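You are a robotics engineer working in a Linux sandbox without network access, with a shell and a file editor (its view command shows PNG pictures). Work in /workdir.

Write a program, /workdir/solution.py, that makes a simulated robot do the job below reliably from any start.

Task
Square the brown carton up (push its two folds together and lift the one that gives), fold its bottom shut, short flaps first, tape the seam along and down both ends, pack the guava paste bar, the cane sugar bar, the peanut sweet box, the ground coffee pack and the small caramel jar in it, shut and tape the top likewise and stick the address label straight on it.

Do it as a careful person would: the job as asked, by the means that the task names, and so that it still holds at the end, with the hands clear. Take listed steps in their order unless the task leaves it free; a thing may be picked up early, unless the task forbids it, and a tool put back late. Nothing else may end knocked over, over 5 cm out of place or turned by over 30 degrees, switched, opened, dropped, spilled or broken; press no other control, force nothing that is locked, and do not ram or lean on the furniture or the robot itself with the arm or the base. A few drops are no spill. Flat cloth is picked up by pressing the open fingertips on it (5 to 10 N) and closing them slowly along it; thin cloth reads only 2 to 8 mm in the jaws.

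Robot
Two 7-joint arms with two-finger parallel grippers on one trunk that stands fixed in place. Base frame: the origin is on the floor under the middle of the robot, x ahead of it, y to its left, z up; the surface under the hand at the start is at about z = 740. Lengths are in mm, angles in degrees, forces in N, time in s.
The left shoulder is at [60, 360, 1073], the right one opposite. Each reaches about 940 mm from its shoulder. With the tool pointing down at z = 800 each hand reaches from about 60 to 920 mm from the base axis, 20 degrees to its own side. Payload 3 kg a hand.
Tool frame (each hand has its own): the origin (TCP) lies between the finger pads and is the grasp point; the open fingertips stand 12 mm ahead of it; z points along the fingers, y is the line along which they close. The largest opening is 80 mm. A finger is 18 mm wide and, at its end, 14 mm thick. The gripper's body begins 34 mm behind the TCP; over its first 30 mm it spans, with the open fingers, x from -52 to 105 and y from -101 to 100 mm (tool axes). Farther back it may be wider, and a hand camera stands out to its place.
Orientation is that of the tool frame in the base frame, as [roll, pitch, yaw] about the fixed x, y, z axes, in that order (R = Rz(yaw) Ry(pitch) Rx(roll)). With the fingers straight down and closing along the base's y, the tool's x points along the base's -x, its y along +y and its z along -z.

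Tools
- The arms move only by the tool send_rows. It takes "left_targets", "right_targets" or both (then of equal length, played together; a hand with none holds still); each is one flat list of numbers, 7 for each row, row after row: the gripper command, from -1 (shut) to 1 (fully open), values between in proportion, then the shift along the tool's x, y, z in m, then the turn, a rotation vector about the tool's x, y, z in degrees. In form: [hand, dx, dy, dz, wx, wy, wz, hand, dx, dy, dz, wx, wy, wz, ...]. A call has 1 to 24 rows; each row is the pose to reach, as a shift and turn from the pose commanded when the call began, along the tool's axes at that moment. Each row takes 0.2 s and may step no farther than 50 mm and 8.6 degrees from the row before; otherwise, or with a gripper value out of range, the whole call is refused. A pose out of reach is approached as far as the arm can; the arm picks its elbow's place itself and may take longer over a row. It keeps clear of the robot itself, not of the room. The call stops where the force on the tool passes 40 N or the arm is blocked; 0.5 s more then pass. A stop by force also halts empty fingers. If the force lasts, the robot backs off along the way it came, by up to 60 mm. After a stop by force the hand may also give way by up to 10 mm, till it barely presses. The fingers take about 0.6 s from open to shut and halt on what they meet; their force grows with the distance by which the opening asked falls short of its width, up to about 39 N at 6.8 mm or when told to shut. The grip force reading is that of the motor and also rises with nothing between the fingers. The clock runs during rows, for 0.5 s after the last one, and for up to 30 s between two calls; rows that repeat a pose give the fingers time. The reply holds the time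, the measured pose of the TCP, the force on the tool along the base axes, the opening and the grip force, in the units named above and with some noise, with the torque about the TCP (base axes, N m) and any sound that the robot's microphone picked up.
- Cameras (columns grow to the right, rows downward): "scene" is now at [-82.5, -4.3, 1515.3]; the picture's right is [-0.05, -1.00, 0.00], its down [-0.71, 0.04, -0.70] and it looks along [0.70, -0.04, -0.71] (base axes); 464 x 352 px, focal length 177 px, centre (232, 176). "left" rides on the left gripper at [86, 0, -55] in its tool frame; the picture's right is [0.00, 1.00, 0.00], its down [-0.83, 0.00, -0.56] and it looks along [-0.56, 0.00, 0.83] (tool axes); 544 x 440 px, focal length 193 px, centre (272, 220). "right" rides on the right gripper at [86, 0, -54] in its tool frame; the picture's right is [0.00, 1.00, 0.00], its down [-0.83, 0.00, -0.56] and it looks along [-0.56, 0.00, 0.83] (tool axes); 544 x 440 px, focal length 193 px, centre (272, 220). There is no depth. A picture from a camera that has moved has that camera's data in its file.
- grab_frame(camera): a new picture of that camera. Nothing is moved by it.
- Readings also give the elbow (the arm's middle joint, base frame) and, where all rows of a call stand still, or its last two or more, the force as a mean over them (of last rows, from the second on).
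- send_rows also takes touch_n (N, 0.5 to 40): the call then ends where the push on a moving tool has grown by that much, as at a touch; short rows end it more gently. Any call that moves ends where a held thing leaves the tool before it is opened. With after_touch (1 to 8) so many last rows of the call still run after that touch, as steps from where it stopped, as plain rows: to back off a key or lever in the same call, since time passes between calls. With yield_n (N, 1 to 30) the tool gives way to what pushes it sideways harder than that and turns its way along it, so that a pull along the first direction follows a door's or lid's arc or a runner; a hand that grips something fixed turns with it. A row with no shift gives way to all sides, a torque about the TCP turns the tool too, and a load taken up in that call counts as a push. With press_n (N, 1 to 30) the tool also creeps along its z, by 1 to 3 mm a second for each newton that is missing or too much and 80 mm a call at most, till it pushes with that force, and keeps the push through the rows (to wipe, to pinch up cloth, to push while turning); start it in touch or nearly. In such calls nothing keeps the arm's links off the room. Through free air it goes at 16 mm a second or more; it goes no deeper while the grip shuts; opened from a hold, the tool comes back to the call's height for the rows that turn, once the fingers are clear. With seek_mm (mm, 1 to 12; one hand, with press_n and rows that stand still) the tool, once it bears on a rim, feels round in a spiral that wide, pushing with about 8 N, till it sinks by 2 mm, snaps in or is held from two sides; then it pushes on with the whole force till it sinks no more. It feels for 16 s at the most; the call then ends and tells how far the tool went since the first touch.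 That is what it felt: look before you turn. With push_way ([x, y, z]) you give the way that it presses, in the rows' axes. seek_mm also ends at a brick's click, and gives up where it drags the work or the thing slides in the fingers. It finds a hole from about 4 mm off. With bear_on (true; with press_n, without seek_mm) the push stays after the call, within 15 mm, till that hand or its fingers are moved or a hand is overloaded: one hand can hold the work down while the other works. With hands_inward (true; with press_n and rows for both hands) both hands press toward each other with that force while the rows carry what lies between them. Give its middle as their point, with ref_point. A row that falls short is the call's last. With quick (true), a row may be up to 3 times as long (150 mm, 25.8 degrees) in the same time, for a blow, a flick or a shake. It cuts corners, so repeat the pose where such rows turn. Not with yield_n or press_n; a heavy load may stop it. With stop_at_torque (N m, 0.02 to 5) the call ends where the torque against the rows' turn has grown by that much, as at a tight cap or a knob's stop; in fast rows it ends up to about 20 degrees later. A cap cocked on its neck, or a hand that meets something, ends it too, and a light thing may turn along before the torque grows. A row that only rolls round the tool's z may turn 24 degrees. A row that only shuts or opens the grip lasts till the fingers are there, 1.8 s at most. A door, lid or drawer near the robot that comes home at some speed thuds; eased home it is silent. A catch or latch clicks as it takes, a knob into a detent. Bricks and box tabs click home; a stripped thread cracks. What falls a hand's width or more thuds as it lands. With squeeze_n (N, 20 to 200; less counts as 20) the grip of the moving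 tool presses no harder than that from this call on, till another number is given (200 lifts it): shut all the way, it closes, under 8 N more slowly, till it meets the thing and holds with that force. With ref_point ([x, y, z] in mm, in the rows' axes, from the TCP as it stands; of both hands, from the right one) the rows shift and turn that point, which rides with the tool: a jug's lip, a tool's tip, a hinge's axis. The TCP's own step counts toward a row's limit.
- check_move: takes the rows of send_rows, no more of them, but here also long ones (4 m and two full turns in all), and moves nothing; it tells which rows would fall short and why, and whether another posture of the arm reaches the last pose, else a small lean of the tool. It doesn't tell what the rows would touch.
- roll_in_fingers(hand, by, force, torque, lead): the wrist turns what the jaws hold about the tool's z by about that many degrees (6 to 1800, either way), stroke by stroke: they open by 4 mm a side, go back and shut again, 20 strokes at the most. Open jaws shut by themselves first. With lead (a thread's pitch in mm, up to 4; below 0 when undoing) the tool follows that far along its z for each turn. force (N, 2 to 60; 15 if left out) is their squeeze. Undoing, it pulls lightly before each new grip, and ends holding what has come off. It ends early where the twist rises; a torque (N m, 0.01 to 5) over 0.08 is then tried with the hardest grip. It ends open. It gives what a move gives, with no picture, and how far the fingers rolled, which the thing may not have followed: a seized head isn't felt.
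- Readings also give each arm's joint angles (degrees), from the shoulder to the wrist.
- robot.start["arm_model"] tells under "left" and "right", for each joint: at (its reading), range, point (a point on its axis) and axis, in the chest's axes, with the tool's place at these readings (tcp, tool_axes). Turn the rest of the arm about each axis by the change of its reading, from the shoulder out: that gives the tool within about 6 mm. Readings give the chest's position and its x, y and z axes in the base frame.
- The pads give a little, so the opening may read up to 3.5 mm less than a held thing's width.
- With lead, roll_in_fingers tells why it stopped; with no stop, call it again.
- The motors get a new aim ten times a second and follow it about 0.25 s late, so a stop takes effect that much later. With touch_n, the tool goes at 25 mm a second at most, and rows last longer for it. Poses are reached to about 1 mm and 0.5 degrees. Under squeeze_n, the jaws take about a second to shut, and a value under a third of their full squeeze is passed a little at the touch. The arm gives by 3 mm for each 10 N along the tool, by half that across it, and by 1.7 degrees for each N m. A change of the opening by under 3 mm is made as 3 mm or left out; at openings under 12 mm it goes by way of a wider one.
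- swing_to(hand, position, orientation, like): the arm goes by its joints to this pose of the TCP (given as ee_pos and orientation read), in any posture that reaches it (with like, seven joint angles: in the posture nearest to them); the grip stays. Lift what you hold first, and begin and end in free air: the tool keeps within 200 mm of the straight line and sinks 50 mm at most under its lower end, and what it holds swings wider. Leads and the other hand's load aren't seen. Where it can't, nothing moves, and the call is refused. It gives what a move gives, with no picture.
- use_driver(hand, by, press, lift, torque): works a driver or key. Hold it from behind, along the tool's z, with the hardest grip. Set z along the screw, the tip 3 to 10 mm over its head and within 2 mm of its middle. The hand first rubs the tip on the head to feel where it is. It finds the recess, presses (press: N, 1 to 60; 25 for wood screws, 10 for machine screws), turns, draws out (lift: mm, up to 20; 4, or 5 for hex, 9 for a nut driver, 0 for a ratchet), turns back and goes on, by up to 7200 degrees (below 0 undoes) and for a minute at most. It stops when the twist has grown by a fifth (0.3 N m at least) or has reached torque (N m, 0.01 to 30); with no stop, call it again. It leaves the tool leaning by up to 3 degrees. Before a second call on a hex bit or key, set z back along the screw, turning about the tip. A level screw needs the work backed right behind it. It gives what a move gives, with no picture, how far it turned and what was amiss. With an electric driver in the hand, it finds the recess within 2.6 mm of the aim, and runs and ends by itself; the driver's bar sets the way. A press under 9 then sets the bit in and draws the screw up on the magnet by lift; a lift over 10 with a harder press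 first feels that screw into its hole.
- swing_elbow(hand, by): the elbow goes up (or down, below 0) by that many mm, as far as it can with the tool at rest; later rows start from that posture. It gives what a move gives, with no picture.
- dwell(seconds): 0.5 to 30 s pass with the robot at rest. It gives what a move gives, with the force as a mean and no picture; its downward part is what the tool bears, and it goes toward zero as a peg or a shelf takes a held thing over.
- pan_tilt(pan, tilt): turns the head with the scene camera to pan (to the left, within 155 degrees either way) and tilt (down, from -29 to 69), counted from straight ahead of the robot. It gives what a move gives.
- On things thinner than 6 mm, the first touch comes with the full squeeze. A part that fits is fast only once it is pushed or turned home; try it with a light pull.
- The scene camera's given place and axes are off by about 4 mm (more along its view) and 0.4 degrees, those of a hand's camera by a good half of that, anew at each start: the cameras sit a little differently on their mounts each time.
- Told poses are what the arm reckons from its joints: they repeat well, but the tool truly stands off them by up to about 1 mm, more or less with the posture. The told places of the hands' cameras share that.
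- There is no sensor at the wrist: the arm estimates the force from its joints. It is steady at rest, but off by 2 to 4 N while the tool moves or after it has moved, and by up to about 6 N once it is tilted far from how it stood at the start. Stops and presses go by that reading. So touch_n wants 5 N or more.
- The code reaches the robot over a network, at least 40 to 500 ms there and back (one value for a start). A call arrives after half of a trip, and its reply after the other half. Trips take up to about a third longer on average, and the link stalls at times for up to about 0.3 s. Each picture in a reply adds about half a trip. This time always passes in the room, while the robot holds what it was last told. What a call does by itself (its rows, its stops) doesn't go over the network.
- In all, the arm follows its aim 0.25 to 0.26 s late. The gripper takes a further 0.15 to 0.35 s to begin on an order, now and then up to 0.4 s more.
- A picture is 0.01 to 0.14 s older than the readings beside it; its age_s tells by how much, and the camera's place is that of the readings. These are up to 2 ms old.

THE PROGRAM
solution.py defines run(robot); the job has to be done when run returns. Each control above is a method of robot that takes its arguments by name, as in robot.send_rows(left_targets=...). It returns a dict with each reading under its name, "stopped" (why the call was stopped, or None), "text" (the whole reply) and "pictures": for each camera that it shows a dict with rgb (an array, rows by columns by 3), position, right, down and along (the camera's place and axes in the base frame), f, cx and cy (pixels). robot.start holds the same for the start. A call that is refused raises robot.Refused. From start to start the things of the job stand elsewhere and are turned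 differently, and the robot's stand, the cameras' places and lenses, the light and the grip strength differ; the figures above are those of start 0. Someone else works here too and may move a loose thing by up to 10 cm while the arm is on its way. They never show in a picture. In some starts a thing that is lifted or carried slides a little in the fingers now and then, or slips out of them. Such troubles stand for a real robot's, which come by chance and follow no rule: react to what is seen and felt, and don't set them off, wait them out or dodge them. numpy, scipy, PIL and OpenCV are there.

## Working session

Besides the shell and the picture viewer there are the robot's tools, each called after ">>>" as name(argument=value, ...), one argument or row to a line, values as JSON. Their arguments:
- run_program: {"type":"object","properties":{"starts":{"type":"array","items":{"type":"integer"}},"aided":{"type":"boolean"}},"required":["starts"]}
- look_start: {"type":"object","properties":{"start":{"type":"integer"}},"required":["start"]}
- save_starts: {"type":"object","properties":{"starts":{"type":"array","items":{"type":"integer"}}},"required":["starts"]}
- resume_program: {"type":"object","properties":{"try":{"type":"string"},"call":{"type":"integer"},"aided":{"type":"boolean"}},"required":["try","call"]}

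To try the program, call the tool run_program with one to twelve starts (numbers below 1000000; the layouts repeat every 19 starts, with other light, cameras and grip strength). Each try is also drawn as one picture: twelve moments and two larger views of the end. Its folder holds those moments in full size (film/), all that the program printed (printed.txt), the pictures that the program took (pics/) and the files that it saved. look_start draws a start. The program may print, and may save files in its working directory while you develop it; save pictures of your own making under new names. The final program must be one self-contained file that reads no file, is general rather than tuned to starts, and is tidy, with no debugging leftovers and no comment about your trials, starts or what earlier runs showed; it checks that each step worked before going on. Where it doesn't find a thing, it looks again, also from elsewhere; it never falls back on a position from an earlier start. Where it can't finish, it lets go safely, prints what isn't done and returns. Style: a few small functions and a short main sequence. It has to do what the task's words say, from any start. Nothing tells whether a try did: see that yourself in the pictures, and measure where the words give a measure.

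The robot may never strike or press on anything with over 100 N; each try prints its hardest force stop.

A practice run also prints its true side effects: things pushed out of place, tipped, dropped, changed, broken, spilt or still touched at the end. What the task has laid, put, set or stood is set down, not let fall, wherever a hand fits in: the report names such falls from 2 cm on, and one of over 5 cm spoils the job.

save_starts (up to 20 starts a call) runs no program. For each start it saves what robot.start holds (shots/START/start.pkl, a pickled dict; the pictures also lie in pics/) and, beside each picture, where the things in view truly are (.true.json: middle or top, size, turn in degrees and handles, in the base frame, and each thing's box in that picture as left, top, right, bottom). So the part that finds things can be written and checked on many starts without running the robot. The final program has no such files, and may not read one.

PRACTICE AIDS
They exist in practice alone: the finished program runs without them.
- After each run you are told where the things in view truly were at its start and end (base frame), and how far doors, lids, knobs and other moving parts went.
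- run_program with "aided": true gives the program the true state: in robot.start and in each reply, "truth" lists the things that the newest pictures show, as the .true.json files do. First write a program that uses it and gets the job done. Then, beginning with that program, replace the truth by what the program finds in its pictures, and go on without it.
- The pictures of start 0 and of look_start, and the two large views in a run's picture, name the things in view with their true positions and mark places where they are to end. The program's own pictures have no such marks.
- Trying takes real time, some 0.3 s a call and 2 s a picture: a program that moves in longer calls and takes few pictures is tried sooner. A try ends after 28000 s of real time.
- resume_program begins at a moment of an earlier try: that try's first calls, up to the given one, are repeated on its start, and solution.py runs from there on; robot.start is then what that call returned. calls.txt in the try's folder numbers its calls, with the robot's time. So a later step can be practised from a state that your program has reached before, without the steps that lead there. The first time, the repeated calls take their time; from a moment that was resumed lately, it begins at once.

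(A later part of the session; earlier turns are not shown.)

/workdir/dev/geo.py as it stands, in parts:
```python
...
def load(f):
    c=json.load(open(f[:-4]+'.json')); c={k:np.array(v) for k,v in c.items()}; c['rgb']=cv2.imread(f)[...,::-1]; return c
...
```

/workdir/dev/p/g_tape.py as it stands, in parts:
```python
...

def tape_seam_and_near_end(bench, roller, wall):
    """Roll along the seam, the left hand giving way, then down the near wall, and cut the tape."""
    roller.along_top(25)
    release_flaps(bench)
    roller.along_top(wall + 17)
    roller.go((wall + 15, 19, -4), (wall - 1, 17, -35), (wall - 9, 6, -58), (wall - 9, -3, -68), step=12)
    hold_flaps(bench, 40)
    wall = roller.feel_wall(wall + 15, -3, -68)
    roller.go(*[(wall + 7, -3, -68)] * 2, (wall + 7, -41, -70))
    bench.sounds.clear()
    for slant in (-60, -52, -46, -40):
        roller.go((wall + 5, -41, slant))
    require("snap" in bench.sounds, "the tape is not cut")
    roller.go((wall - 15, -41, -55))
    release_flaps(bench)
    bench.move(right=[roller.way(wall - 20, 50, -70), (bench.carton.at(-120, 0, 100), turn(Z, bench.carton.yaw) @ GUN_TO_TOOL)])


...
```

```bash
cd /workdir/dev; python3 - <<'E'
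import pickle
S=pickle.load(open('/workdir/shots/0/start.pkl','rb')); print(S['arm_model']['left']); print(S['chest position'],S['chest axes'])
import glob
for f in glob.glob('/workdir/shots/*/start.pkl')[:19:3]:
    S=pickle.load(open(f,'rb')); print(S['chest position'],S['chest axes'],S['arm_model']['left']['point'][1])
E
for s in 12 14; do grep -A7 "FELT feel_top" ../runs/106_start$s/log.txt | head -0; done;  sed -n '/STEP 6 /,/FAIL/p' ../runs/106_start12/log.txt | sed -n '10,48p' | cut -c1-130 | sed 's/tape_seam_and_near_end/near/'; grep -B14 -m1 "FAIL 6" ../runs/106_start14/log.txt | cut -c1-130| sed 's/tape_seam_and_near_end/near/'
```

```text
{'at': [4.58, -27.75, 4.41, 152.28, 2.49, 55.28, 7.03], 'range': [[-164.0, 164.0], [-99.0, 99.0], [-164.0, 164.0], [6.0, 174.0], [-164.0, 164.0], [-33.0, 179.0], [-209.0, 119.0]], 'point': [[60.0, 360.0, 0.0], [60.0, 360.0, 0.0], [-86.7, 371.8, 279.7], [-14.6, 359.6, 318.0], [345.1, 311.4, 167.9], [345.1, 311.4, 167.9], [432.7, 300.5, 61.1]], 'axis': [[0.0, 0.0, -1.0], [0.0799, 0.9968, 0.0], [0.4641, -0.0372, -0.885], [0.1474, 0.9884, 0.0358], [-0.8171, 0.1013, 0.5675], [0.123, 0.9924, 0.0], [-0.0024, 0.0003, 1.0]], 'slides': [False, False, False, False, False, False, False], 'tcp': [433.0, 300.5, -38.9], 'tool_axes': [[-1.0, 0.0006, -0.0024], [0.0006, 1.0, -0.0003], [0.0024, -0.0003, -1.0]]}
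[0.0, -0.0, 1072.9] [[1.0, 0.0, 0.0], [0.0, 1.0, 0.0], [0.0, 0.0, 1.0]]
[0.1, 0.1, 1072.9] [[1.0, 0.0, 0.0], [0.0, 1.0, 0.0], [0.0, 0.0, 1.0]] [60.0, 360.0, 0.0]
[-0.1, -0.1, 1073.0] [[1.0, 0.0, 0.0], [0.0, 1.0, 0.0], [0.0, 0.0, 1.0]] [60.0, 360.0, 0.0]
[0.1, -0.1, 1072.9] [[1.0, 0.0, 0.0], [0.0, 1.0, 0.0], [0.0, 0.0, 1.0]] [60.0, 360.0, 0.0]
[0.1, 0.2, 1073.0] [[1.0, 0.0, 0.0], [0.0, 1.0, 0.0], [0.0, 0.0, 1.0]] [60.0, 360.0, 0.0]
[0.0, -0.1, 1073.0] [[1.0, 0.0, 0.0], [0.0, 1.0, 0.0], [0.0, 0.0, 1.0]] [60.0, 360.0, 0.0]
[-0.1, -0.1, 1073.0] [[1.0, 0.0, 0.0], [0.0, 1.0, 0.0], [0.0, 0.0, 1.0]] [60.0, 360.0, 0.0]
[-0.2, -0.1, 1073.0] [[1.0, 0.0, 0.0], [0.0, 1.0, 0.0], [0.0, 0.0, 1.0]] [60.0, 360.0, 0.0]
  130 t255 take>grip r[715 -346 786] F[0 1 0] w22.0
  131 t256 take_gun>slide_gun r[724 -334 786] F[-2 -1 4] w22.0
  132 t258 slide_gun>grip r[724 -334 786] F[0 0 0] w39.9
  133 t260 take_gun>slide_gun r[724 -335 936] F[1 0 0] w39.9
  134 t262 approach>swing r[668 -338 976] F[2 2 0] w39.9 q[-44 14 44 130 -26 15 -163]
  135 t263 take_gun>approach r[667 -337 887] F[1 1 -1] w39.9
FIT 136 tape gun 0.80 675 -337 4 | err -3.5 1.7 -0.1 tilt 0
  137 t264 take_gun>take r[707 -336 804] F[0 2 -1] w39.9
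  138 t267 take_gun>take r[725 -334 769] F[0 1 0] w39.9
  139 t269 take>grip r[725 -333 769] F[1 1 0] w22.0
  140 t270 tape_shut>take_gun r[724 -334 799] F[1 2 -4] w22.0
  141 t272 tape_shut>take_gun r[724 -334 1069] F[2 1 -5] w22.0
  142 t277 tape_shut>tape_far_end r[778 -255 1130] F[2 1 -4] w22.0
  143 t279 tape_far_end>swing r[874 -253 1050] F[0 0 -4] w22.0 q[-38 62 60 76 38 40 -41]
  144 t281 tape_far_end>hold_flaps l[593 56 1002] F[0 1 0] w80.1
  145 t284 tape_far_end>hold_flaps l[594 57 951] F[0 1 12] w78.8
  146 t286 hold_flaps>press l[594 57 942] F[-4 3 24] w78.0
  147 t288 tape_far_end>go r[869 -247 955] F[2 0 -4] w22.0
  148 t290 feel_wall>go r[851 -229 956] F[3 0 -3] w22.0 heard: rip stopped in row 9 (right hand): the force on the tool changed by
FELT feel_wall 141.1
  149 t292 tape_far_end>go r[855 -233 968] F[6 -4 -5] w22.8 heard: rip
  150 t296 tape_far_end>go r[802 -173 1102] F[1 1 -4] w22.0
  151 t298 tape_far_end>elbow r[802 -173 1103] F[2 1 -4] w22.0 q[-51 84 90 97 -64 24 7]
  152 t300 tape_far_end>go r[767 -134 1124] F[2 1 -4] w22.0
  153 t301 tape_far_end>elbow r[766 -134 1124] F[2 2 -3] w22.0 q[-52 82 92 102 -89 26 20]
  154 t303 tape_far_end>go r[734 -98 1133] F[2 1 3] w22.0 heard: rip
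  155 t305 feel_top>press r[733 -98 1133] F[2 0 9] w22.0
FELT feel_top 5.4
  156 t308 along_top>rub r[669 -26 1133] F[3 1 8] w22.0 heard: rip, rip
  157 t309 near>release_flaps l[592 58 966] F[0 0 -2] w80.1
  158 t313 near>release_flaps l[620 405 1097] F[-1 0 -1] w80.1
  159 t317 along_top>rub r[572 79 1132] F[2 0 3] w22.0 heard: rip, rip, rip
  160 t322 near>go r[436 232 1020] F[4 2 -5] w22.0
  161 t326 near>hold_flaps l[666 -25 1003] F[0 1 0] w80.1
  162 t328 near>hold_flaps l[667 -24 946] F[1 2 0] w80.1
  163 t331 hold_flaps>press l[668 -24 942] F[-4 6 23] w80.1
  164 t333 feel_wall>go r[447 220 1020] F[4 1 -4] w23.1 heard: rip stopped in row 6 (right hand): the force on the tool changed by
FELT feel_wall -125.3
  165 t336 near>go r[446 217 979] F[1 5 -4] w23.1 heard: rip
  117 t243 tape_far_end>go r[756 -167 1122] F[-2 0 -3] w22.0
  118 t244 tape_far_end>elbow r[756 -167 1124] F[-2 0 -3] w21.8 q[-57 84 94 106 -79 28 6]
  119 t246 tape_far_end>go r[719 -133 1128] F[0 -1 -4] w21.8
  120 t248 feel_top>press r[719 -133 1124] F[0 -1 6] w21.8
FELT feel_top -2.9
  121 t250 along_top>rub r[655 -74 1124] F[0 -2 8] w21.8 heard: rip, rip
  122 t252 near>release_flaps l[572 4 968] F[-2 0 1] w80.0
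  123 t255 near>release_flaps l[617 358 1098] F[0 -1 1] w80.0
  124 t259 along_top>rub r[550 23 1123] F[-2 -1 1] w21.8 heard: rip, rip
  125 t264 near>go r[404 159 1017] F[0 -1 -2] w21.8 heard: rip
  126 t268 near>hold_flaps l[654 -71 1002] F[0 0 3] w80.0
  127 t270 near>hold_flaps l[653 -71 945] F[0 0 2] w80.0
  128 t273 hold_flaps>press l[653 -71 942] F[-4 4 24] w80.0
  129 t275 feel_wall>go r[418 144 1021] F[-4 2 -3] w23.2 heard: rip
FAIL 6 tape the bottom Failed the roller finds no wall @ tape_shut>near>g>feel_wall>require
```

```bash
cd /workdir/dev; wc -l p/*.py; cat p/a_core.py p/b_shapes.py
```

```text
  201 p/a_core.py
  142 p/b_shapes.py
  116 p/c_see.py
  107 p/d_bench.py
  135 p/e_square.py
  100 p/f_flaps.py
  143 p/g_tape.py
   72 p/h_flip.py
   84 p/i_pack.py
   72 p/j_label.py
   63 p/k_main.py
 1235 total
"""Make up a carton, pack it, tape it shut and label it with a two-armed robot.

Lengths are in mm, angles in degrees and forces in N, in the robot's base frame.
A way point is (position, rotation, jaw opening); a None or missing entry stays as it is.
"""
from collections import namedtuple
from dataclasses import dataclass, replace
from functools import partial
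from itertools import product

import cv2
import numpy as np
from scipy.ndimage import binary_erosion, binary_fill_holes
from scipy.spatial.transform import Rotation

X, Y, Z = np.eye(3)
TABLE = 740.0
SIDES = {"left": 1, "right": -1}
SHOULDERS = {hand: np.array([60.0, 360 * side, 1073]) for hand, side in SIDES.items()}


class Failed(Exception):
    """A step did not work."""


class Slipped(Failed):
    """The thing in the jaws has left them."""


def require(condition, complaint):
    if not condition:
        raise Failed(complaint)


# ---------------------------------------------------------------- geometry

def vec(*values):
    return np.array(values, float)


def unit(v):
    return v / np.linalg.norm(v)


def cs(angle):
    return np.cos(np.radians(angle)), np.sin(np.radians(angle))


def heading(yaw):
    return vec(*cs(yaw), 0)


def bearing(v):
    return np.degrees(np.arctan2(v[1], v[0]))


def turn(axis, angle):
    return Rotation.from_rotvec(axis * np.radians(angle)).as_matrix()


def frame(z, x):
    """Axes with that z, and x as near to the given one as it can be."""
    z = unit(z)
    x = unit(x - z * (x @ z))
    return np.column_stack([x, np.cross(z, x), z])


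def down(camera, pitch=0.0, roll=0.0):
    """Fingers down, the camera toward a level direction and raised by pitch."""
    c, s = cs(pitch)
    return turn(camera, roll) @ frame(s * camera - c * Z, camera)


def raised(point, height):
    return (point[0] + height * Z, *point[1:])


def steps(start, end, step):
    return np.linspace(start, end, int(np.ceil(abs(end - start) / step)) + 1)


# ---------------------------------------------------------------- the arms

class Arms:
    """Leads the hands through way points and keeps the newest readings."""

    def __init__(self, robot):
        self.robot, self.last, self.sounds = robot, robot.start, []
        self.aim = {hand: (*self.pose(hand), 0 if self.last[hand + "_finger_force"] > 8
                           else self.width(hand)) for hand in SIDES}

    def pose(self, hand):
        angles = self.last[hand + "_orientation"]
        return (vec(*self.last[hand + "_ee_pos"]),
                Rotation.from_euler("xyz", angles, degrees=True).as_matrix())

    def force(self, hand):
        return vec(*self.last[hand + "_force"])

    def width(self, hand):
        return min(80.0, self.last[hand + "_width"])

    def call(self, tool, hands, **arguments):
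        """Use a tool that moves. True if it ended at a touch that was asked for."""
        self.last = getattr(self.robot, tool)(**arguments)
        text, stopped = self.last["text"], self.last["stopped"] or ""
        for line in text.splitlines():
            if line.startswith("heard:"):
                self.sounds += line[6:].replace(",", " ").split()
        for hand in hands:
            self.aim[hand] = (*self.pose(hand), self.aim[hand][2])
        if "left the tool" in stopped:
            raise Slipped("it slipped out of the fingers")
        if "as much as was asked" in stopped:
            return True
        require(not stopped, stopped)
        require("out of reach" not in text, "a pose was out of reach")
        return False

    def play(self, paths, **options):
        """Send way points, one for each row, as one call."""
        before = dict(self.aim)
        for hand, path in paths.items():
            origin, axes, _ = before[hand]
            options[hand + "_targets"] = [round(float(value), 6) for p, R, opening in path for value in (
                opening / 40 - 1, *axes.T @ (p - origin) / 1000,
                *Rotation.from_matrix(axes.T @ R).as_rotvec(degrees=True))]
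            self.aim[hand] = path[-1]
        if self.call("send_rows", paths, **options):
            return True
        for hand, path in paths.items():
            p, R, opening = path[-1]
            there, force = self.pose(hand)[0], self.force(hand)
            if "press_n" in options:
                way = before[hand][1] @ options.get("push_way", Z)
                self.aim[hand] = (there + way * max(0, -force @ way) / 2.7, R, opening)
            elif np.linalg.norm(there - p) < 15 and (
                    np.linalg.norm(p - before[hand][0]) < 60 or np.linalg.norm(force) > 5):
                self.aim[hand] = path[-1]
        return False

    def move(self, left=None, right=None, step=35.0, swivel=7.5, **options):
        """Go through way points in straight lines, step and swivel being the most for a row."""
        goals = {hand: way if isinstance(way, list) else [way]
                 for hand, way in (("left", left), ("right", right)) if way is not None}
        paths = {hand: [self.aim[hand]] for hand in goals}
        for i in range(max(map(len, goals.values()))):
            legs = {}
            for hand, way in goals.items():
                start, given = paths[hand][-1], (*way[min(i, len(way) - 1)], None, None)
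                p, R, opening = (old if new is None else new for old, new in zip(start, given))
                legs[hand] = (start, p - start[0], Rotation.from_matrix(start[1].T @ R).as_rotvec(), opening)
            rows = int(np.ceil(max(max(1, np.linalg.norm(shift) / step, np.degrees(np.linalg.norm(spin)) / swivel)
                                   for _, shift, spin, _ in legs.values()) - 1e-6))
            for (hand, (start, shift, spin, opening)), k in product(legs.items(), np.arange(1, rows + 1) / rows):
                paths[hand].append((start[0] + k * shift, start[1] @ Rotation.from_rotvec(k * spin).as_matrix(), opening))
        return any(self.play({hand: path[i:i + 24] for hand, path in paths.items()}, **options)
                   for i in range(1, len(paths[hand]), 24))

    def shift(self, hand, by, **options):
        return self.move(**{hand: (self.aim[hand][0] + by,)}, **options)

    def grip(self, hand, opening):
        self.move(**{hand: [(None, None, opening)] * 5})

    def press(self, hand, force, way, rows=8, **options):
        """Creep along a direction until the hand pushes with that force."""
        self.move(**{hand: [self.aim[hand]] * rows}, **self.pushing(hand, force, way), **options)

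    def rub(self, hand, by, force, way, **options):
        """Shift the hand while it pushes along another direction."""
        self.shift(hand, by, **self.pushing(hand, force, way), **options)

    def pushing(self, hand, force, way):
        return dict(press_n=force, push_way=(self.aim[hand][1].T @ way).tolist())

    def swing(self, hand, position, rotation, like=None):
        """Go to a pose in free air by the joints, which also puts the elbow up again."""
        if like is None:
            wrist = position - 200 * rotation[:, 2] - SHOULDERS[hand]
            azimuth = -SIDES[hand] * bearing(wrist)
            last = azimuth + SIDES[hand] * bearing(-rotation[:, 0])
            like = [azimuth, 25, 0, 105, 0, 60, (last + 225) % 360 - 225]
        angles = Rotation.from_matrix(rotation).as_euler("xyz", degrees=True)
        target = dict(hand=hand, position=position.tolist(), orientation=angles.tolist(),
                      like=[float(value) for value in like])
        try:
            self.call("swing_to", [hand], **target)
        except self.robot.Refused:
            between = (self.aim[hand][0] + position) / 2
            self.move(**{hand: (vec(*between[:2], max(between[2], position[2]) + 80),)})
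            self.call("swing_to", [hand], **target)

    def elbow(self, hand, height):
        self.call("swing_elbow", [], hand=hand, by=float(height - self.last[hand + "_elbow"][2]))

    def park(self, *hands):
        for hand in hands or SIDES:
            self.swing(hand, vec(620, 330 * SIDES[hand], 1100), down(-X))


# ---------------------------------------------------------------- shapes

Block = namedtuple("Block", "middle half axes")
CORNERS = np.array(list(product((-1, 1), repeat=3)), float)


def block(middle, size, axes=np.eye(3)):
    return Block(vec(*middle), vec(*size) / 2, axes)


def drum(middle, diameter, height):
    return [block(middle, (diameter, 0.27 * diameter, height), turn(Z, a)) for a in range(0, 180, 30)]


def placed(blocks, origin, axes):
    return [Block(origin + axes @ b.middle, b.half, axes @ b.axes) for b in blocks]


def corners(b):
    return b.middle + (CORNERS * b.half) @ b.axes.T


def skin(b, spacing=12):
    """Points spread over a block's faces."""
    grid = np.array(list(product(*(steps(-h, h, spacing) for h in b.half))))
    return b.middle + grid[np.isclose(abs(grid), b.half).any(1)] @ b.axes.T


def gap(points, blocks):
    """The least distance from points to blocks, below 0 where they enter one."""
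    beyond = [abs((points - b.middle) @ b.axes) - b.half for b in blocks]
    return min(((np.linalg.norm(np.maximum(d, 0), axis=1) + np.minimum(d.max(1), 0)).min() for d in beyond),
               default=np.inf)


HAND = np.vstack([skin(b) for b in (
    block((0, 0, -72), (56, 200, 76)), block((-37, 0, -63), (30, 30, 43)),
    block((88, 0, -63), (33, 20, 43)), *drum((0, 0, -220), 96, 220)[::2])])
FINGER = skin(block((0, 0, -11), (18, 14, 46)), 8)


def room(way, blocks):
    """How far a hand keeps from blocks at these way points."""
    return min(gap(np.vstack([HAND, FINGER + (opening / 2 + 7) * Y, FINGER - (opening / 2 + 7) * Y]) @ R.T + p, blocks)
               for p, R, opening in way)


def roomiest(options, clearance, enough):
    """The first option that leaves room enough, else the one that leaves most."""
    return max(options, key=lambda option: min(enough, clearance(option)))


def nearest_first(wanted, low, high, step=5):
    return sorted(steps(low, high, step), key=lambda value: abs(value - wanted))


@dataclass(frozen=True)
class Thing:
    """A rigid thing on the table, with its shape about a point of the table's top."""
    x: float
    y: float
    yaw: float
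    shape: list

    def at(self, along, across, height):
        return vec(self.x, self.y, TABLE) + turn(Z, self.yaw) @ (along, across, height)

    def blocks(self):
        return placed(self.shape, self.at(0, 0, 0), turn(Z, self.yaw))


END, SIDE, WALL, FLAP, CARD = 122.0, 86.5, 101.0, 85.0, 4.0
RIMS = {"lying": TABLE, "bottom up": TABLE + FLAP + WALL + 1, "upright": TABLE + WALL + 2}


@dataclass(frozen=True)
class Carton:
    """The carton. Standing, u runs along its seam and w to the left of that; lying, u runs through it.

    corner is the angle between its walls. near and far (short), left and right (long) are the
    angles of the upper flaps: 0 straight up, 90 shut, below 0 spread outward.
    """
    x: float
    y: float
    yaw: float
    stance: str
    corner: float = 90.0
    near: float = 0.0
    far: float = 0.0
    left: float = 0.0
    right: float = 0.0

    @property
    def u(self):
        return heading(self.yaw)

    @property
    def w(self):
        return heading(self.yaw + 90)

    @property
    def across(self):
        """From the middle to the left wall's middle."""
        return SIDE * heading(self.yaw + self.corner)

    def at(self, u, w, z):
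        """A point by its place from the middle of the rim (lying: of the table under the carton)."""
        return vec(self.x, self.y, RIMS[self.stance] + z) + u * self.u + w * self.w

    def blocks(self):
        across = heading(self.corner)
        depth = WALL + (0 if self.stance == "upright" else FLAP)
        parts = [block((0, 0, 2 - depth), (2 * END, 2 * SIDE, CARD))] if self.stance == "upright" else []
        for foot, along, half, sunk, angle in (
                (-END * X, across, SIDE, CARD, self.near), (END * X, -across, SIDE, CARD, self.far),
                (SIDE * across, X, END, 0, self.left), (-SIDE * across, -X, END, 0, self.right)):
            wall = frame(Z, along)
            flap = turn(along, angle) @ wall
            parts += [block(foot - depth / 2 * Z, (2 * half, CARD, depth), wall),
                      block(foot - sunk * Z + FLAP / 2 * flap[:, 2], (2 * half - 6, CARD, FLAP), flap)]
        if self.stance == "lying":
            return placed(parts, self.at(-WALL / 2, 0, 4 + SIDE * across[1]), frame(-self.u, -self.w))
        return placed(parts, self.at(0, 0, 0), turn(Z, self.yaw))


def bar(length, width, height):
    return [block((0, 0, height / 2), (length, width, height))]


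GUN, LABEL = "tape gun", "address label"
COFFEE, PEANUT, GUAVA = "ground coffee pack", "peanut sweet box", "guava paste bar"
CANE, JAR = "cane sugar bar", "small caramel jar"
GOODS = {COFFEE: (95, 52, 38), PEANUT: (90, 45, 34), GUAVA: (95, 48, 32), CANE: (85, 50, 28), JAR: (52, 52, 60)}
HANDLE = block((4, 0, 29), (124, 22, 28))
PAPER = block((0, 0, 75), (114, 76, 0.4))
SOLID = {**{name: bar(*size) for name, size in GOODS.items()}, JAR: drum((0, 0, 30), 52, 60),
         GUN: [HANDLE, *drum((129.5, 29.5, 29), 108, 58), block((155, -15, 29), (180, 54, 58))],
         LABEL: [PAPER, block((26, 0, 37.5), (118, 120, 75))]}
COLOURED = {**SOLID, CANE: [block((0, 0, 26), (85, 50, 4))], JAR: drum((0, 0, 56), 50, 8), LABEL: [PAPER],
            GUN: [HANDLE, *drum((129.5, 29.5, 56), 76, 4)]}
```

```bash
cd /workdir/dev; cat p/c_see.py p/d_bench.py
```

```text
# ---------------------------------------------------------------- seeing

def above(value, level, width):
    return np.clip((value - level) / width, -1, 1)


def both(*tests):
    return np.min(tests, axis=0)


def is_yellow(red, yellow, light):
    return both(above(yellow - red, 0.3, 0.12), above(red, -0.12, 0.06), above(yellow, 0.3, 0.1))


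COLOURS = {
    "card": lambda red, yellow, light: both(above(yellow - 0.35 * red, 0.09, 0.05), above(red, -0.06, 0.05)),
    GUN: lambda red, yellow, light: both(above(red, 0.55, 0.15), above(-yellow, -0.3, 0.1)),
    LABEL: lambda red, yellow, light: both(above(light, 0.3, 0.2), above(-yellow, -0.1, 0.05)),
    GUAVA: lambda red, yellow, light: both(above(red, 0.3, 0.15), above(-yellow, -0.25, 0.1)),
    CANE: lambda red, yellow, light: both(above(light, 0.28, 0.15), above(-yellow, -0.38, 0.08), above(-red, -0.2, 0.08)),
    COFFEE: lambda red, yellow, light: both(above(-red, 0.16, 0.08), above(yellow, -0.02, 0.05), above(-light, -0.3, 0.1)),
    PEANUT: is_yellow,
    JAR: is_yellow,
}


class View:
    """A hand camera's picture as redness, yellowness and lightness, counted from those of the table."""

    def __init__(self, picture):
        self.picture = picture
        rgb = cv2.GaussianBlur(np.float32(picture["rgb"]), (0, 0), 0.6)
        r, g, b = np.log(rgb[:int(picture["cy"] + 0.25 * picture["f"])] + 4).transpose(2, 0, 1)
        self.tints = np.dstack([r - g, g - b, (r + g + b) / 3])
        table = self.sample(self.tints, plane(TABLE, 10), np.nan).reshape(-1, 3)
        table = table[np.isfinite(table[:, 0])]
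        dull = table[:, 0] + table[:, 1]
        self.tints[..., :2] -= np.median(table[dull <= np.percentile(dull, 40), :2], axis=0)
        self.tints[..., 2] -= cv2.medianBlur(np.uint8(45 * self.tints[..., 2]), 151) / 45

    def project(self, points):
        """Columns and rows, whole numbers being the pixels' middles."""
        p = self.picture
        right, low, depth = ((points - p["position"]) @ vec(*p[axis]) for axis in ("right", "down", "along"))
        scale = p["f"] / np.maximum(depth, 1)
        return np.stack([p["cx"] - 0.5 + right * scale, p["cy"] - 0.5 + low * scale], -1)

    def sample(self, image, points, outside=0.0):
        return cv2.remap(image, np.float32(self.project(points)), None, cv2.INTER_LINEAR, borderValue=(outside,) * 3)

    def evidence(self, colour):
        """From -1 to 1 for each pixel: how well it has that colour, print and creases aside."""
        found = np.float32(COLOURS[colour](*self.tints.transpose(2, 0, 1)))
        found = cv2.morphologyEx(found, cv2.MORPH_CLOSE, np.ones((3, 3)))
        inside = binary_erosion(binary_fill_holes(found > 0))
        return np.where(inside, np.float32(1), found)


def plane(height, spacing, xs=(520, 970)):
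    """A grid over the table's working part, at a height."""
    x, y = np.meshgrid(np.arange(*xs, spacing), np.arange(-720, 720, spacing), indexing="ij")
    return np.dstack([x, y, np.full(x.shape, height)])


def outline(shape, polygons):
    mask = np.zeros(shape, np.uint8)
    for points in polygons:
        cv2.fillConvexPoly(mask, cv2.convexHull(np.int32(np.clip(points, -1e4, 1e4) * 16)), 1, shift=4)
    return mask


def fit(views, colour, thing, **strides):
    """Adjust the named fields of a thing until its outline covers its colour in all views.

    Gives the thing and the share of its outline that has the colour.
    """
    maps = [cv2.resize(view.evidence(colour), None, fx=2, fy=2) for view in views]

    def cover(candidate):
        points = np.array([corners(b) for b in candidate.blocks()])
        masks = [outline(image.shape, 2 * view.project(points) + 0.5) for view, image in zip(views, maps)]
        areas = [cv2.countNonZero(mask) for mask in masks]
        return sum(cv2.mean(image, mask)[0] * area for image, mask, area in zip(maps, masks, areas)), sum(areas)

    best = cover(thing)
    for scale in (1, 1 / 2, 1 / 4, 1 / 8, 1 / 16, 1 / 32):
        for _ in range(12):
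            before = best
            for (name, stride), sign in product(strides.items(), (1, -1)):
                candidate = replace(thing, **{name: getattr(thing, name) + sign * scale * stride})
                score = cover(candidate)
                if score[0] > best[0]:
                    thing, best = candidate, score
            if best is before:
                break
    return thing, (1 + best[0] / max(best[1], 1)) / 2


def search(view, colour, shape, yaws, hidden=(), xs=(520, 970), spacing=4):
    """Slide a shape over the table at these yaws: where it fits its colour best, and how well."""
    grid = plane(TABLE + max(corners(b)[:, 2].max() for b in shape), spacing, xs)
    found = np.maximum(view.evidence(colour), 0)
    found[outline(found.shape, [view.project(corners(b)) for b in hidden]) > 0] = 0
    found = view.sample(found, grid)
    reach = int(max(np.linalg.norm(corners(b)[:, :2], axis=1).max() for b in shape) / spacing) + 5
    best = (-np.inf, None)
    for yaw in yaws:
        inner = outline((2 * reach + 1,) * 2, [corners(b)[:, 1::-1] / spacing + reach
                                               for b in placed(shape, np.zeros(3), turn(Z, yaw))])
        ring = cv2.dilate(inner, np.ones((7, 7))) - inner
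        score = cv2.filter2D(found, -1, inner / inner.sum() - 1.3 * ring / ring.sum(), borderType=cv2.BORDER_CONSTANT)
        if score.max() > best[0]:
            best = (score.max(), Thing(*grid.reshape(-1, 3)[score.argmax(), :2], yaw, shape))
    return best[1], best[0]


# ---------------------------------------------------------------- finding things

LOOKOUTS = ((620, 330, 1100), (700, 480, 1060), (700, 200, 1120), (560, 100, 1200))


def fit_thing(view, name, guess):
    return fit([view], name, guess, x=8, y=8, yaw=0 if name == JAR else 6)


def spot(view, name, hidden):
    """The thing as it lies in a view, or None."""
    yaws = {JAR: [0], LABEL: range(-60, 61, 10), GUN: range(-180, 180, 10)}.get(name, range(-90, 90, 10))
    found = [(1.15, None)]
    for _ in range(3):
        guess, score = search(view, name, COLOURED[name], yaws, hidden)
        thing, share = fit_thing(view, name, guess)
        found.append((score + share if score > 0.35 and share > 0.65 else 0, thing))
        if score + share > 1.45:
            break
        hidden = hidden + guess.blocks()
    return max(found, key=lambda result: result[0])[1]


class Bench(Arms):
    """The arms, with what their cameras have found on the table."""

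    def __init__(self, robot):
        super().__init__(robot)
        self.things, self.carton, self.gun_place, self.taken = {}, None, None, None

    def view(self, hand):
        return View(self.robot.grab_frame(camera=hand)["pictures"][hand])

    def lookouts(self, *hands):
        """Views of the table from one place after another."""
        for x, y, z in LOOKOUTS:
            for hand in hands:
                place = vec(x, SIDES[hand] * max(y, 200 * (len(hands) - 1)), z)
                if np.linalg.norm(self.aim[hand][0] - place) > 5:
                    self.swing(hand, place, down(-X))
            yield [self.view(hand) for hand in hands]

    def obstacles(self, *but):
        return [b for name, thing in self.things.items() if name not in but
                for b in replace(thing, shape=SOLID[name]).blocks()]

    def find(self, *names):
        """Look for things that lie on one side of the table."""
        missing = list(names)
        for (view,) in self.lookouts("left" if names[0] in GOODS else "right"):
            for name in list(missing):
                thing = spot(view, name, self.carton.blocks() + self.obstacles(*missing))
                if thing:
                    self.things[name] = thing
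                    missing.remove(name)
            if not missing:
                return
        raise Failed("not to be seen: " + ", ".join(missing))

    def approach(self, hand, name, grasp, like=None):
        """Hover before a thing, seeing that it still lies there. Gives the way point that grasps it."""
        for _ in range(4):
            before = self.things[name]
            p, R, opening = grasp(before)
            hover = p - 130 * R[:, 2]
            self.swing(hand, hover + 90 * Z, R, like)
            self.move(**{hand: (hover, R, opening)})
            self.things[name], share = fit_thing(self.view(hand), name, before)
            if share < 0.8:
                self.shift(hand, 90 * Z)
                self.find(name)
            elif np.linalg.norm(self.things[name].at(0, 0, 0) - before.at(0, 0, 0)) < 12:
                return grasp(self.things[name])
        raise Failed(f"the {name} does not stay in its place")

    def take(self, hand, way, width):
        """Move in, shut the fingers and see that something of that width is between them."""
        p, R, opening = way
        self.move(**{hand: (p - 40 * R[:, 2], R, opening)})
        require(not self.move(**{hand: way}, step=5, touch_n=14), "something is in the way of the fingers")
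        self.grip(hand, 0)
        require(abs(self.width(hand) + 1 - width) < 4, "the fingers have missed")
        self.taken = way

    def find_flat_carton(self):
        for views in self.lookouts(*SIDES):
            guess = max((search(view, "card", bar(272, 412, 12), range(-30, 31, 10)) for view in views),
                        key=lambda result: result[1])[0]
            self.carton, share = fit(views, "card", Carton(guess.x, guess.y, guess.yaw, "lying", 2), x=16, y=16, yaw=6)
            if share > 0.9:
                return self.carton
        raise Failed("the carton is not to be seen")

    def measure_carton(self, **expected):
        """Look at the carton from both sides, starting from what is expected of it."""
        carton = replace(self.carton, **expected)
        bends = {} if carton.stance == "lying" else dict(near=16, far=16, left=16, right=16)
        for height in (1190, 1250):
            for hand, side in SIDES.items():
                self.swing(hand, vec(600, carton.y + 220 * side, height), down(side * Y, -22))
            carton, share = fit([self.view(hand) for hand in SIDES], "card", carton, x=12, y=12, yaw=6, corner=8, **bends)
            if share > 0.85:
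                self.carton = carton
                return carton
        raise Failed("the carton does not look as it should")
```

```bash
cd /workdir/dev; cat p/e_square.py p/f_flaps.py
```

```text
# ---------------------------------------------------------------- squaring the carton

def astride(carton, fold, corner):
    """The right hand over the lying tube's upper right edge: one finger on its side, one above its top.

    fold tells how far to the left of the carton's middle the fold on the table lies.
    """
    (c, s), lean = cs(corner), np.interp(corner, (40, 60), (-0.04, 0.12))
    R = frame(lean * carton.w - 0.36 * carton.u - Z, -heading(carton.yaw + 40))
    lower = 80 * R[2, 1]
    tip = carton.at(15, fold - 242 - 170 * c + lower * min(c / s, lean), max(4 + 170 * s - lower, 4))
    return tip - R @ (-9, -40, 12), R, 80


def at_folds(carton, corner, apart=0):
    """Both hands' fingers against the lying carton's folds while it opens to that corner angle."""
    c, s = cs(corner)
    fold = 120 + 85 * cs(carton.corner)[0]
    left = fold + max(9, 54 - 55 / np.tan(np.radians(carton.corner))) + apart
    if corner > carton.corner:
        fold = left + 5 - max(9, 54 - 55 * c / s)
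    return dict(left=(carton.at(0, left, 13.5), down(carton.w), 50), right=astride(carton, fold - apart, corner))


def above_by(ways, height):
    return {hand: raised(way, height) for hand, way in ways.items()}


def in_turn(*ways):
    """Way points for both hands, one after another, as a list for each hand."""
    return {hand: [way[hand] for way in ways] for hand in ways[0]}


def slide_flat(bench):
    """Slide the flat carton under the fingertips to where both hands have room at its folds."""
    def fingertips(carton):
        return {hand: (carton.at(-30, 120 * side, 22.5 - 0.75 * side), down(-carton.u), 60)
                for hand, side in SIDES.items()}

    def clearance(carton):
        return min(room(at_folds(carton, 2, 12).values(), bench.obstacles()),
                   gap(skin(carton_outline(carton), 20), bench.obstacles()))

    goal = roomiest([Carton(586, y, 0, "lying", 2) for y in nearest_first(-45, -150, 100)], clearance, 10)
    for _ in range(4):
        carton = bench.find_flat_carton()
        if np.hypot(carton.x - goal.x, carton.y - goal.y) < 8 and abs(carton.yaw) < 3:
            return
        bench.move(**in_turn(above_by(fingertips(carton), 140), above_by(fingertips(carton), 12)))
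        bench.move(**fingertips(carton), step=4)
        bench.move(**fingertips(goal), step=15, swivel=2)
        bench.move(**above_by(fingertips(goal), 150))
    raise Failed("the flat carton does not follow the fingers")


def carton_outline(carton):
    return Block(carton.at(0, 0, 6), vec(WALL / 2 + FLAP, END + SIDE, 6), turn(Z, carton.yaw))


def open_out(bench):
    """Push the folds together and lift the one that gives until the side walls stand upright."""
    carton = bench.carton
    start = at_folds(carton, carton.corner, 12)
    for hand, (p, R, _) in start.items():
        bench.swing(hand, p + 160 * Z, R)
    bench.move(**in_turn(above_by(start, 30), start))
    bench.move(**at_folds(carton, carton.corner), step=4)
    if carton.corner < 12:
        bench.press("right", 27, carton.w)
        for rise, force in ((8, 27), (12, 27), (20, 27), (25, 25), (25, 20), (25, 15)):
            bench.rub("right", rise * Z, force, carton.w, step=rise / 6)
    first = 48 if carton.corner < 12 else carton.corner
    bench.move(**in_turn(*(at_folds(carton, corner) for corner in steps(first, 92, 3))))
    bench.press("right", 18, -Z, bear_on=True)
    require(bench.pose("right")[0][2] > TABLE + 168, "the carton has not opened")


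def overbend(bench):
    """Bend the upright tube past square as far as it goes, since the creases spring back."""
    carton = bench.carton
    upright = bench.pose("right")[0]
    fold = (upright - astride(carton, 0, 90)[0]) @ carton.w
    bench.shift("left", 24 * carton.w + 10 * Z, step=6)
    bench.move(left=[raised(bench.aim["left"], 200), (carton.at(0, fold + 200, 300),)])
    for first, last, force in ((90, 110, 17), (110, 132, 12)):
        arc = np.array([astride(carton, fold, corner)[0] for corner in steps(first, last, 2)])
        bench.move(right=[(p,) for p in bench.aim["right"][0] + arc[1:] - arc[0]], **bench.pushing("right", force, -Z))
    bench.press("right", 20, -Z, rows=10)
    there = bench.pose("right")[0]
    bent = 90 + np.degrees(np.arccos(min(1, 1 + (there - upright)[2] / 170)))
    fold = (there - astride(carton, 0, bent)[0]) @ carton.w
    bench.move(right=[raised(astride(carton, fold, corner), 6) for corner in steps(bent, 66, 4)])
    bench.shift("right", 160 * Z)
    bench.carton = replace(carton, y=carton.at(0, fold - 145, 0)[1], corner=72)


def square_up(bench):
    if bench.carton.corner > 2:
        bench.measure_carton()
    if bench.carton.corner < 8:
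        slide_flat(bench)
    bench.carton = replace(bench.carton, corner=max(bench.carton.corner, 2.5))
    open_out(bench)
    overbend(bench)
    require(bench.measure_carton().corner > 55, "the carton has sprung back")


def work_spot(bench, stance):
    """The standing carton, placed so that it leaves room for taking the gun and, when upright, the goods."""
    low = gun_in_reach(bench, bench.things[GUN]).at(GRIP, 0, 0)[1] + 262
    high = min((thing.y for name, thing in bench.things.items() if name in GOODS and thing.x < 760), default=300)
    y = max(low, min(-30, high - (275 if stance == "upright" else 225)))
    return dict(x=628, y=y, yaw=np.interp(y, (-120, -30, 70), (-43, -45, -39)), stance=stance)


def stand_up(bench):
    """Take the lying tube by its upper bottom flap and stand it with that end up."""
    carton = bench.carton
    goal = Carton(**work_spot(bench, "bottom up"), corner=carton.corner)
    p, R = carton.at(-121, -SIDE * cs(carton.corner)[0], 175), frame(carton.u, -carton.w)
    bench.park("left")
    bench.move(right=[(p + 170 * Z, down(-carton.u), 40), (p - 36 * carton.u + 120 * Z, R),
                      (p - 36 * carton.u,), (p,)])
    bench.grip("right", 0)
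    require(bench.width("right") > 1.2, "the flap is not between the fingers")
    bench.shift("right", 170 * Z, step=25)
    hanging = goal.at(0, 0, 158) - goal.across
    bench.move(right=[(hanging + 60 * Y, down(-Y)), (hanging, down(-goal.u))])
    bench.move(right=(goal.at(0, 0, FLAP - 10) - goal.across,), step=10)
    bench.grip("right", 28)
    bench.shift("right", 120 * Z)
    bench.carton = goal
    bench.measure_carton()


# ---------------------------------------------------------------- the flaps

def on_flap(carton, hand, kind, angle, lean=0.0, radius=66.0, face=1):
    """Fingertips on the outer (1) or inner (-1) face of the long or short flap on that hand's side."""
    if kind == "long":
        out, hinge = SIDES[hand] * carton.w, carton.at(0, 0, 0) + SIDES[hand] * carton.across
    else:
        out, hinge = -SIDES[hand] * carton.u, carton.at(-SIDES[hand] * END, 0, -CARD)
    (c, s), R = cs(angle), down(out, -lean)
    normal = face * (c * out + s * Z)
    return hinge + radius * (c * Z - s * out) + (2 + 9 * abs(normal @ R[:, 0])) * normal - 12 * R[:, 2], R, 50


def spread(bench, kind):
    """Bend a pair of upright flaps outward so far that they stay there."""
    carton = bench.carton

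    def inside(angle):
        lean = np.interp(angle, (-40, 0), (0, 12))
        return {hand: on_flap(carton, hand, kind, angle, lean, face=-1) for hand in SIDES}

    first = 10 + np.clip(max((carton.left, carton.right) if kind == "long" else (carton.near, carton.far)), 2, 12)
    for hand, (p, R, _) in inside(first).items():
        bench.swing(hand, p + vec(0, 60 * SIDES[hand], 130), R)
    bench.move(**in_turn(above_by(inside(first), 70), *map(inside, steps(first, -100, 6))))
    clear = {hand: (p + vec(-40, 0, 125),) for hand, (p, _, _) in inside(-40).items()}
    bench.move(**in_turn(*map(inside, (-80, -60, -40)), clear))


def fold_short_flaps(bench):
    """Fold both short flaps in together, past shut, since they spring back half of the way."""
    carton = bench.carton

    def outside(angle):
        lean, radius = np.interp(angle, (0, 60, 105, 135), (0, 12, 15, 2)), np.interp(angle, (0, 90, 135), (68, 58, 50))
        return {hand: on_flap(carton, hand, "short", angle, lean, radius) for hand in SIDES}

    first = min(carton.near, carton.far, 0) - 14
    reach = END + 26 + FLAP * cs(first + 104)[0]
    for hand, (p, R, _) in outside(first).items():
        beside = vec(*carton.at(-SIDES[hand] * reach, 0, 0)[:2], p[2])
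        bench.swing(hand, beside + 125 * Z, R)
        bench.move(**{hand: (beside, R, 50)})
    bench.move(**in_turn(*map(outside, steps(first, 105, 5))))
    bench.move(**in_turn(*map(outside, steps(109, 127, 4))))
    bench.move(**in_turn(*map(outside, range(127, 40, -10)), above_by(outside(45), 60)))
    bench.move(left=(carton.at(-120, 100, 170),), right=(carton.at(120, -150, 170),))


def fold_long_flaps(bench):
    """Hold the short flaps flat with the left fingertips and fold the long flaps over them."""
    carton = bench.carton

    def outside(hand, angle):
        lean, radius = np.interp(angle, (-60, 0, 60), (10, 25, 38)), np.interp(angle, (0, 60), (66, 52))
        return on_flap(carton, hand, "long", angle, lean, radius)

    def fold(hand):
        beside = carton.at(0, 190 * SIDES[hand], 20)
        bench.move(**{hand: [(beside + 110 * Z, *outside(hand, -66)[1:]), (beside,)]})
        for angles in (steps(-66, 0, 6), steps(4, 16, 4), steps(22, 58, 6)):
            bench.move(**{hand: [outside(hand, angle) for angle in angles]})
            require(np.linalg.norm(bench.force(hand)) < 20, "a long flap jams")
        bench.move(**{hand: [outside(hand, angle) for angle in steps(64, 93, 6)]})

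    bench.swing("left", carton.at(0, 100, 170), down(carton.w))
    bench.swing("right", carton.at(0, -190, 170), outside("right", -66)[1])
    bench.move(left=[(carton.at(0, 50, 130), None, 80), (carton.at(0, 50, 65),)])
    bench.move(left=(carton.at(0, 50, 7),), step=8)
    fold("right")
    bench.move(left=[(carton.at(0, 55, 70),), (carton.at(0, 100, 130),)])
    fold("left")
    bench.move(**{hand: [*(outside(hand, angle) for angle in range(80, 10, -10)),
                         (carton.at(-30, 130 * side, 170), down(side * carton.w))] for hand, side in SIDES.items()})


def spread_long_flaps(bench):
    spread(bench, "long")
    carton = bench.measure_carton(left=-50, right=-50)
    require(max(carton.left, carton.right) < -30, "the long flaps do not stay spread")


def spread_short_flaps(bench):
    spread(bench, "short")
    carton = bench.measure_carton(near=-50, far=-50)
    require(max(carton.near, carton.far) < -30, "the short flaps do not stay spread")


def shut_short_flaps(bench):
    fold_short_flaps(bench)
    carton = bench.measure_carton(near=64, far=64)
    require(min(carton.near, carton.far) > 40, "the short flaps do not stay in")


def shut_long_flaps(bench):
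    fold_long_flaps(bench)
    carton = bench.measure_carton(near=75, far=75, left=45, right=45)
    require(min(carton.left, carton.right) > 25, "the long flaps do not stay in")
```

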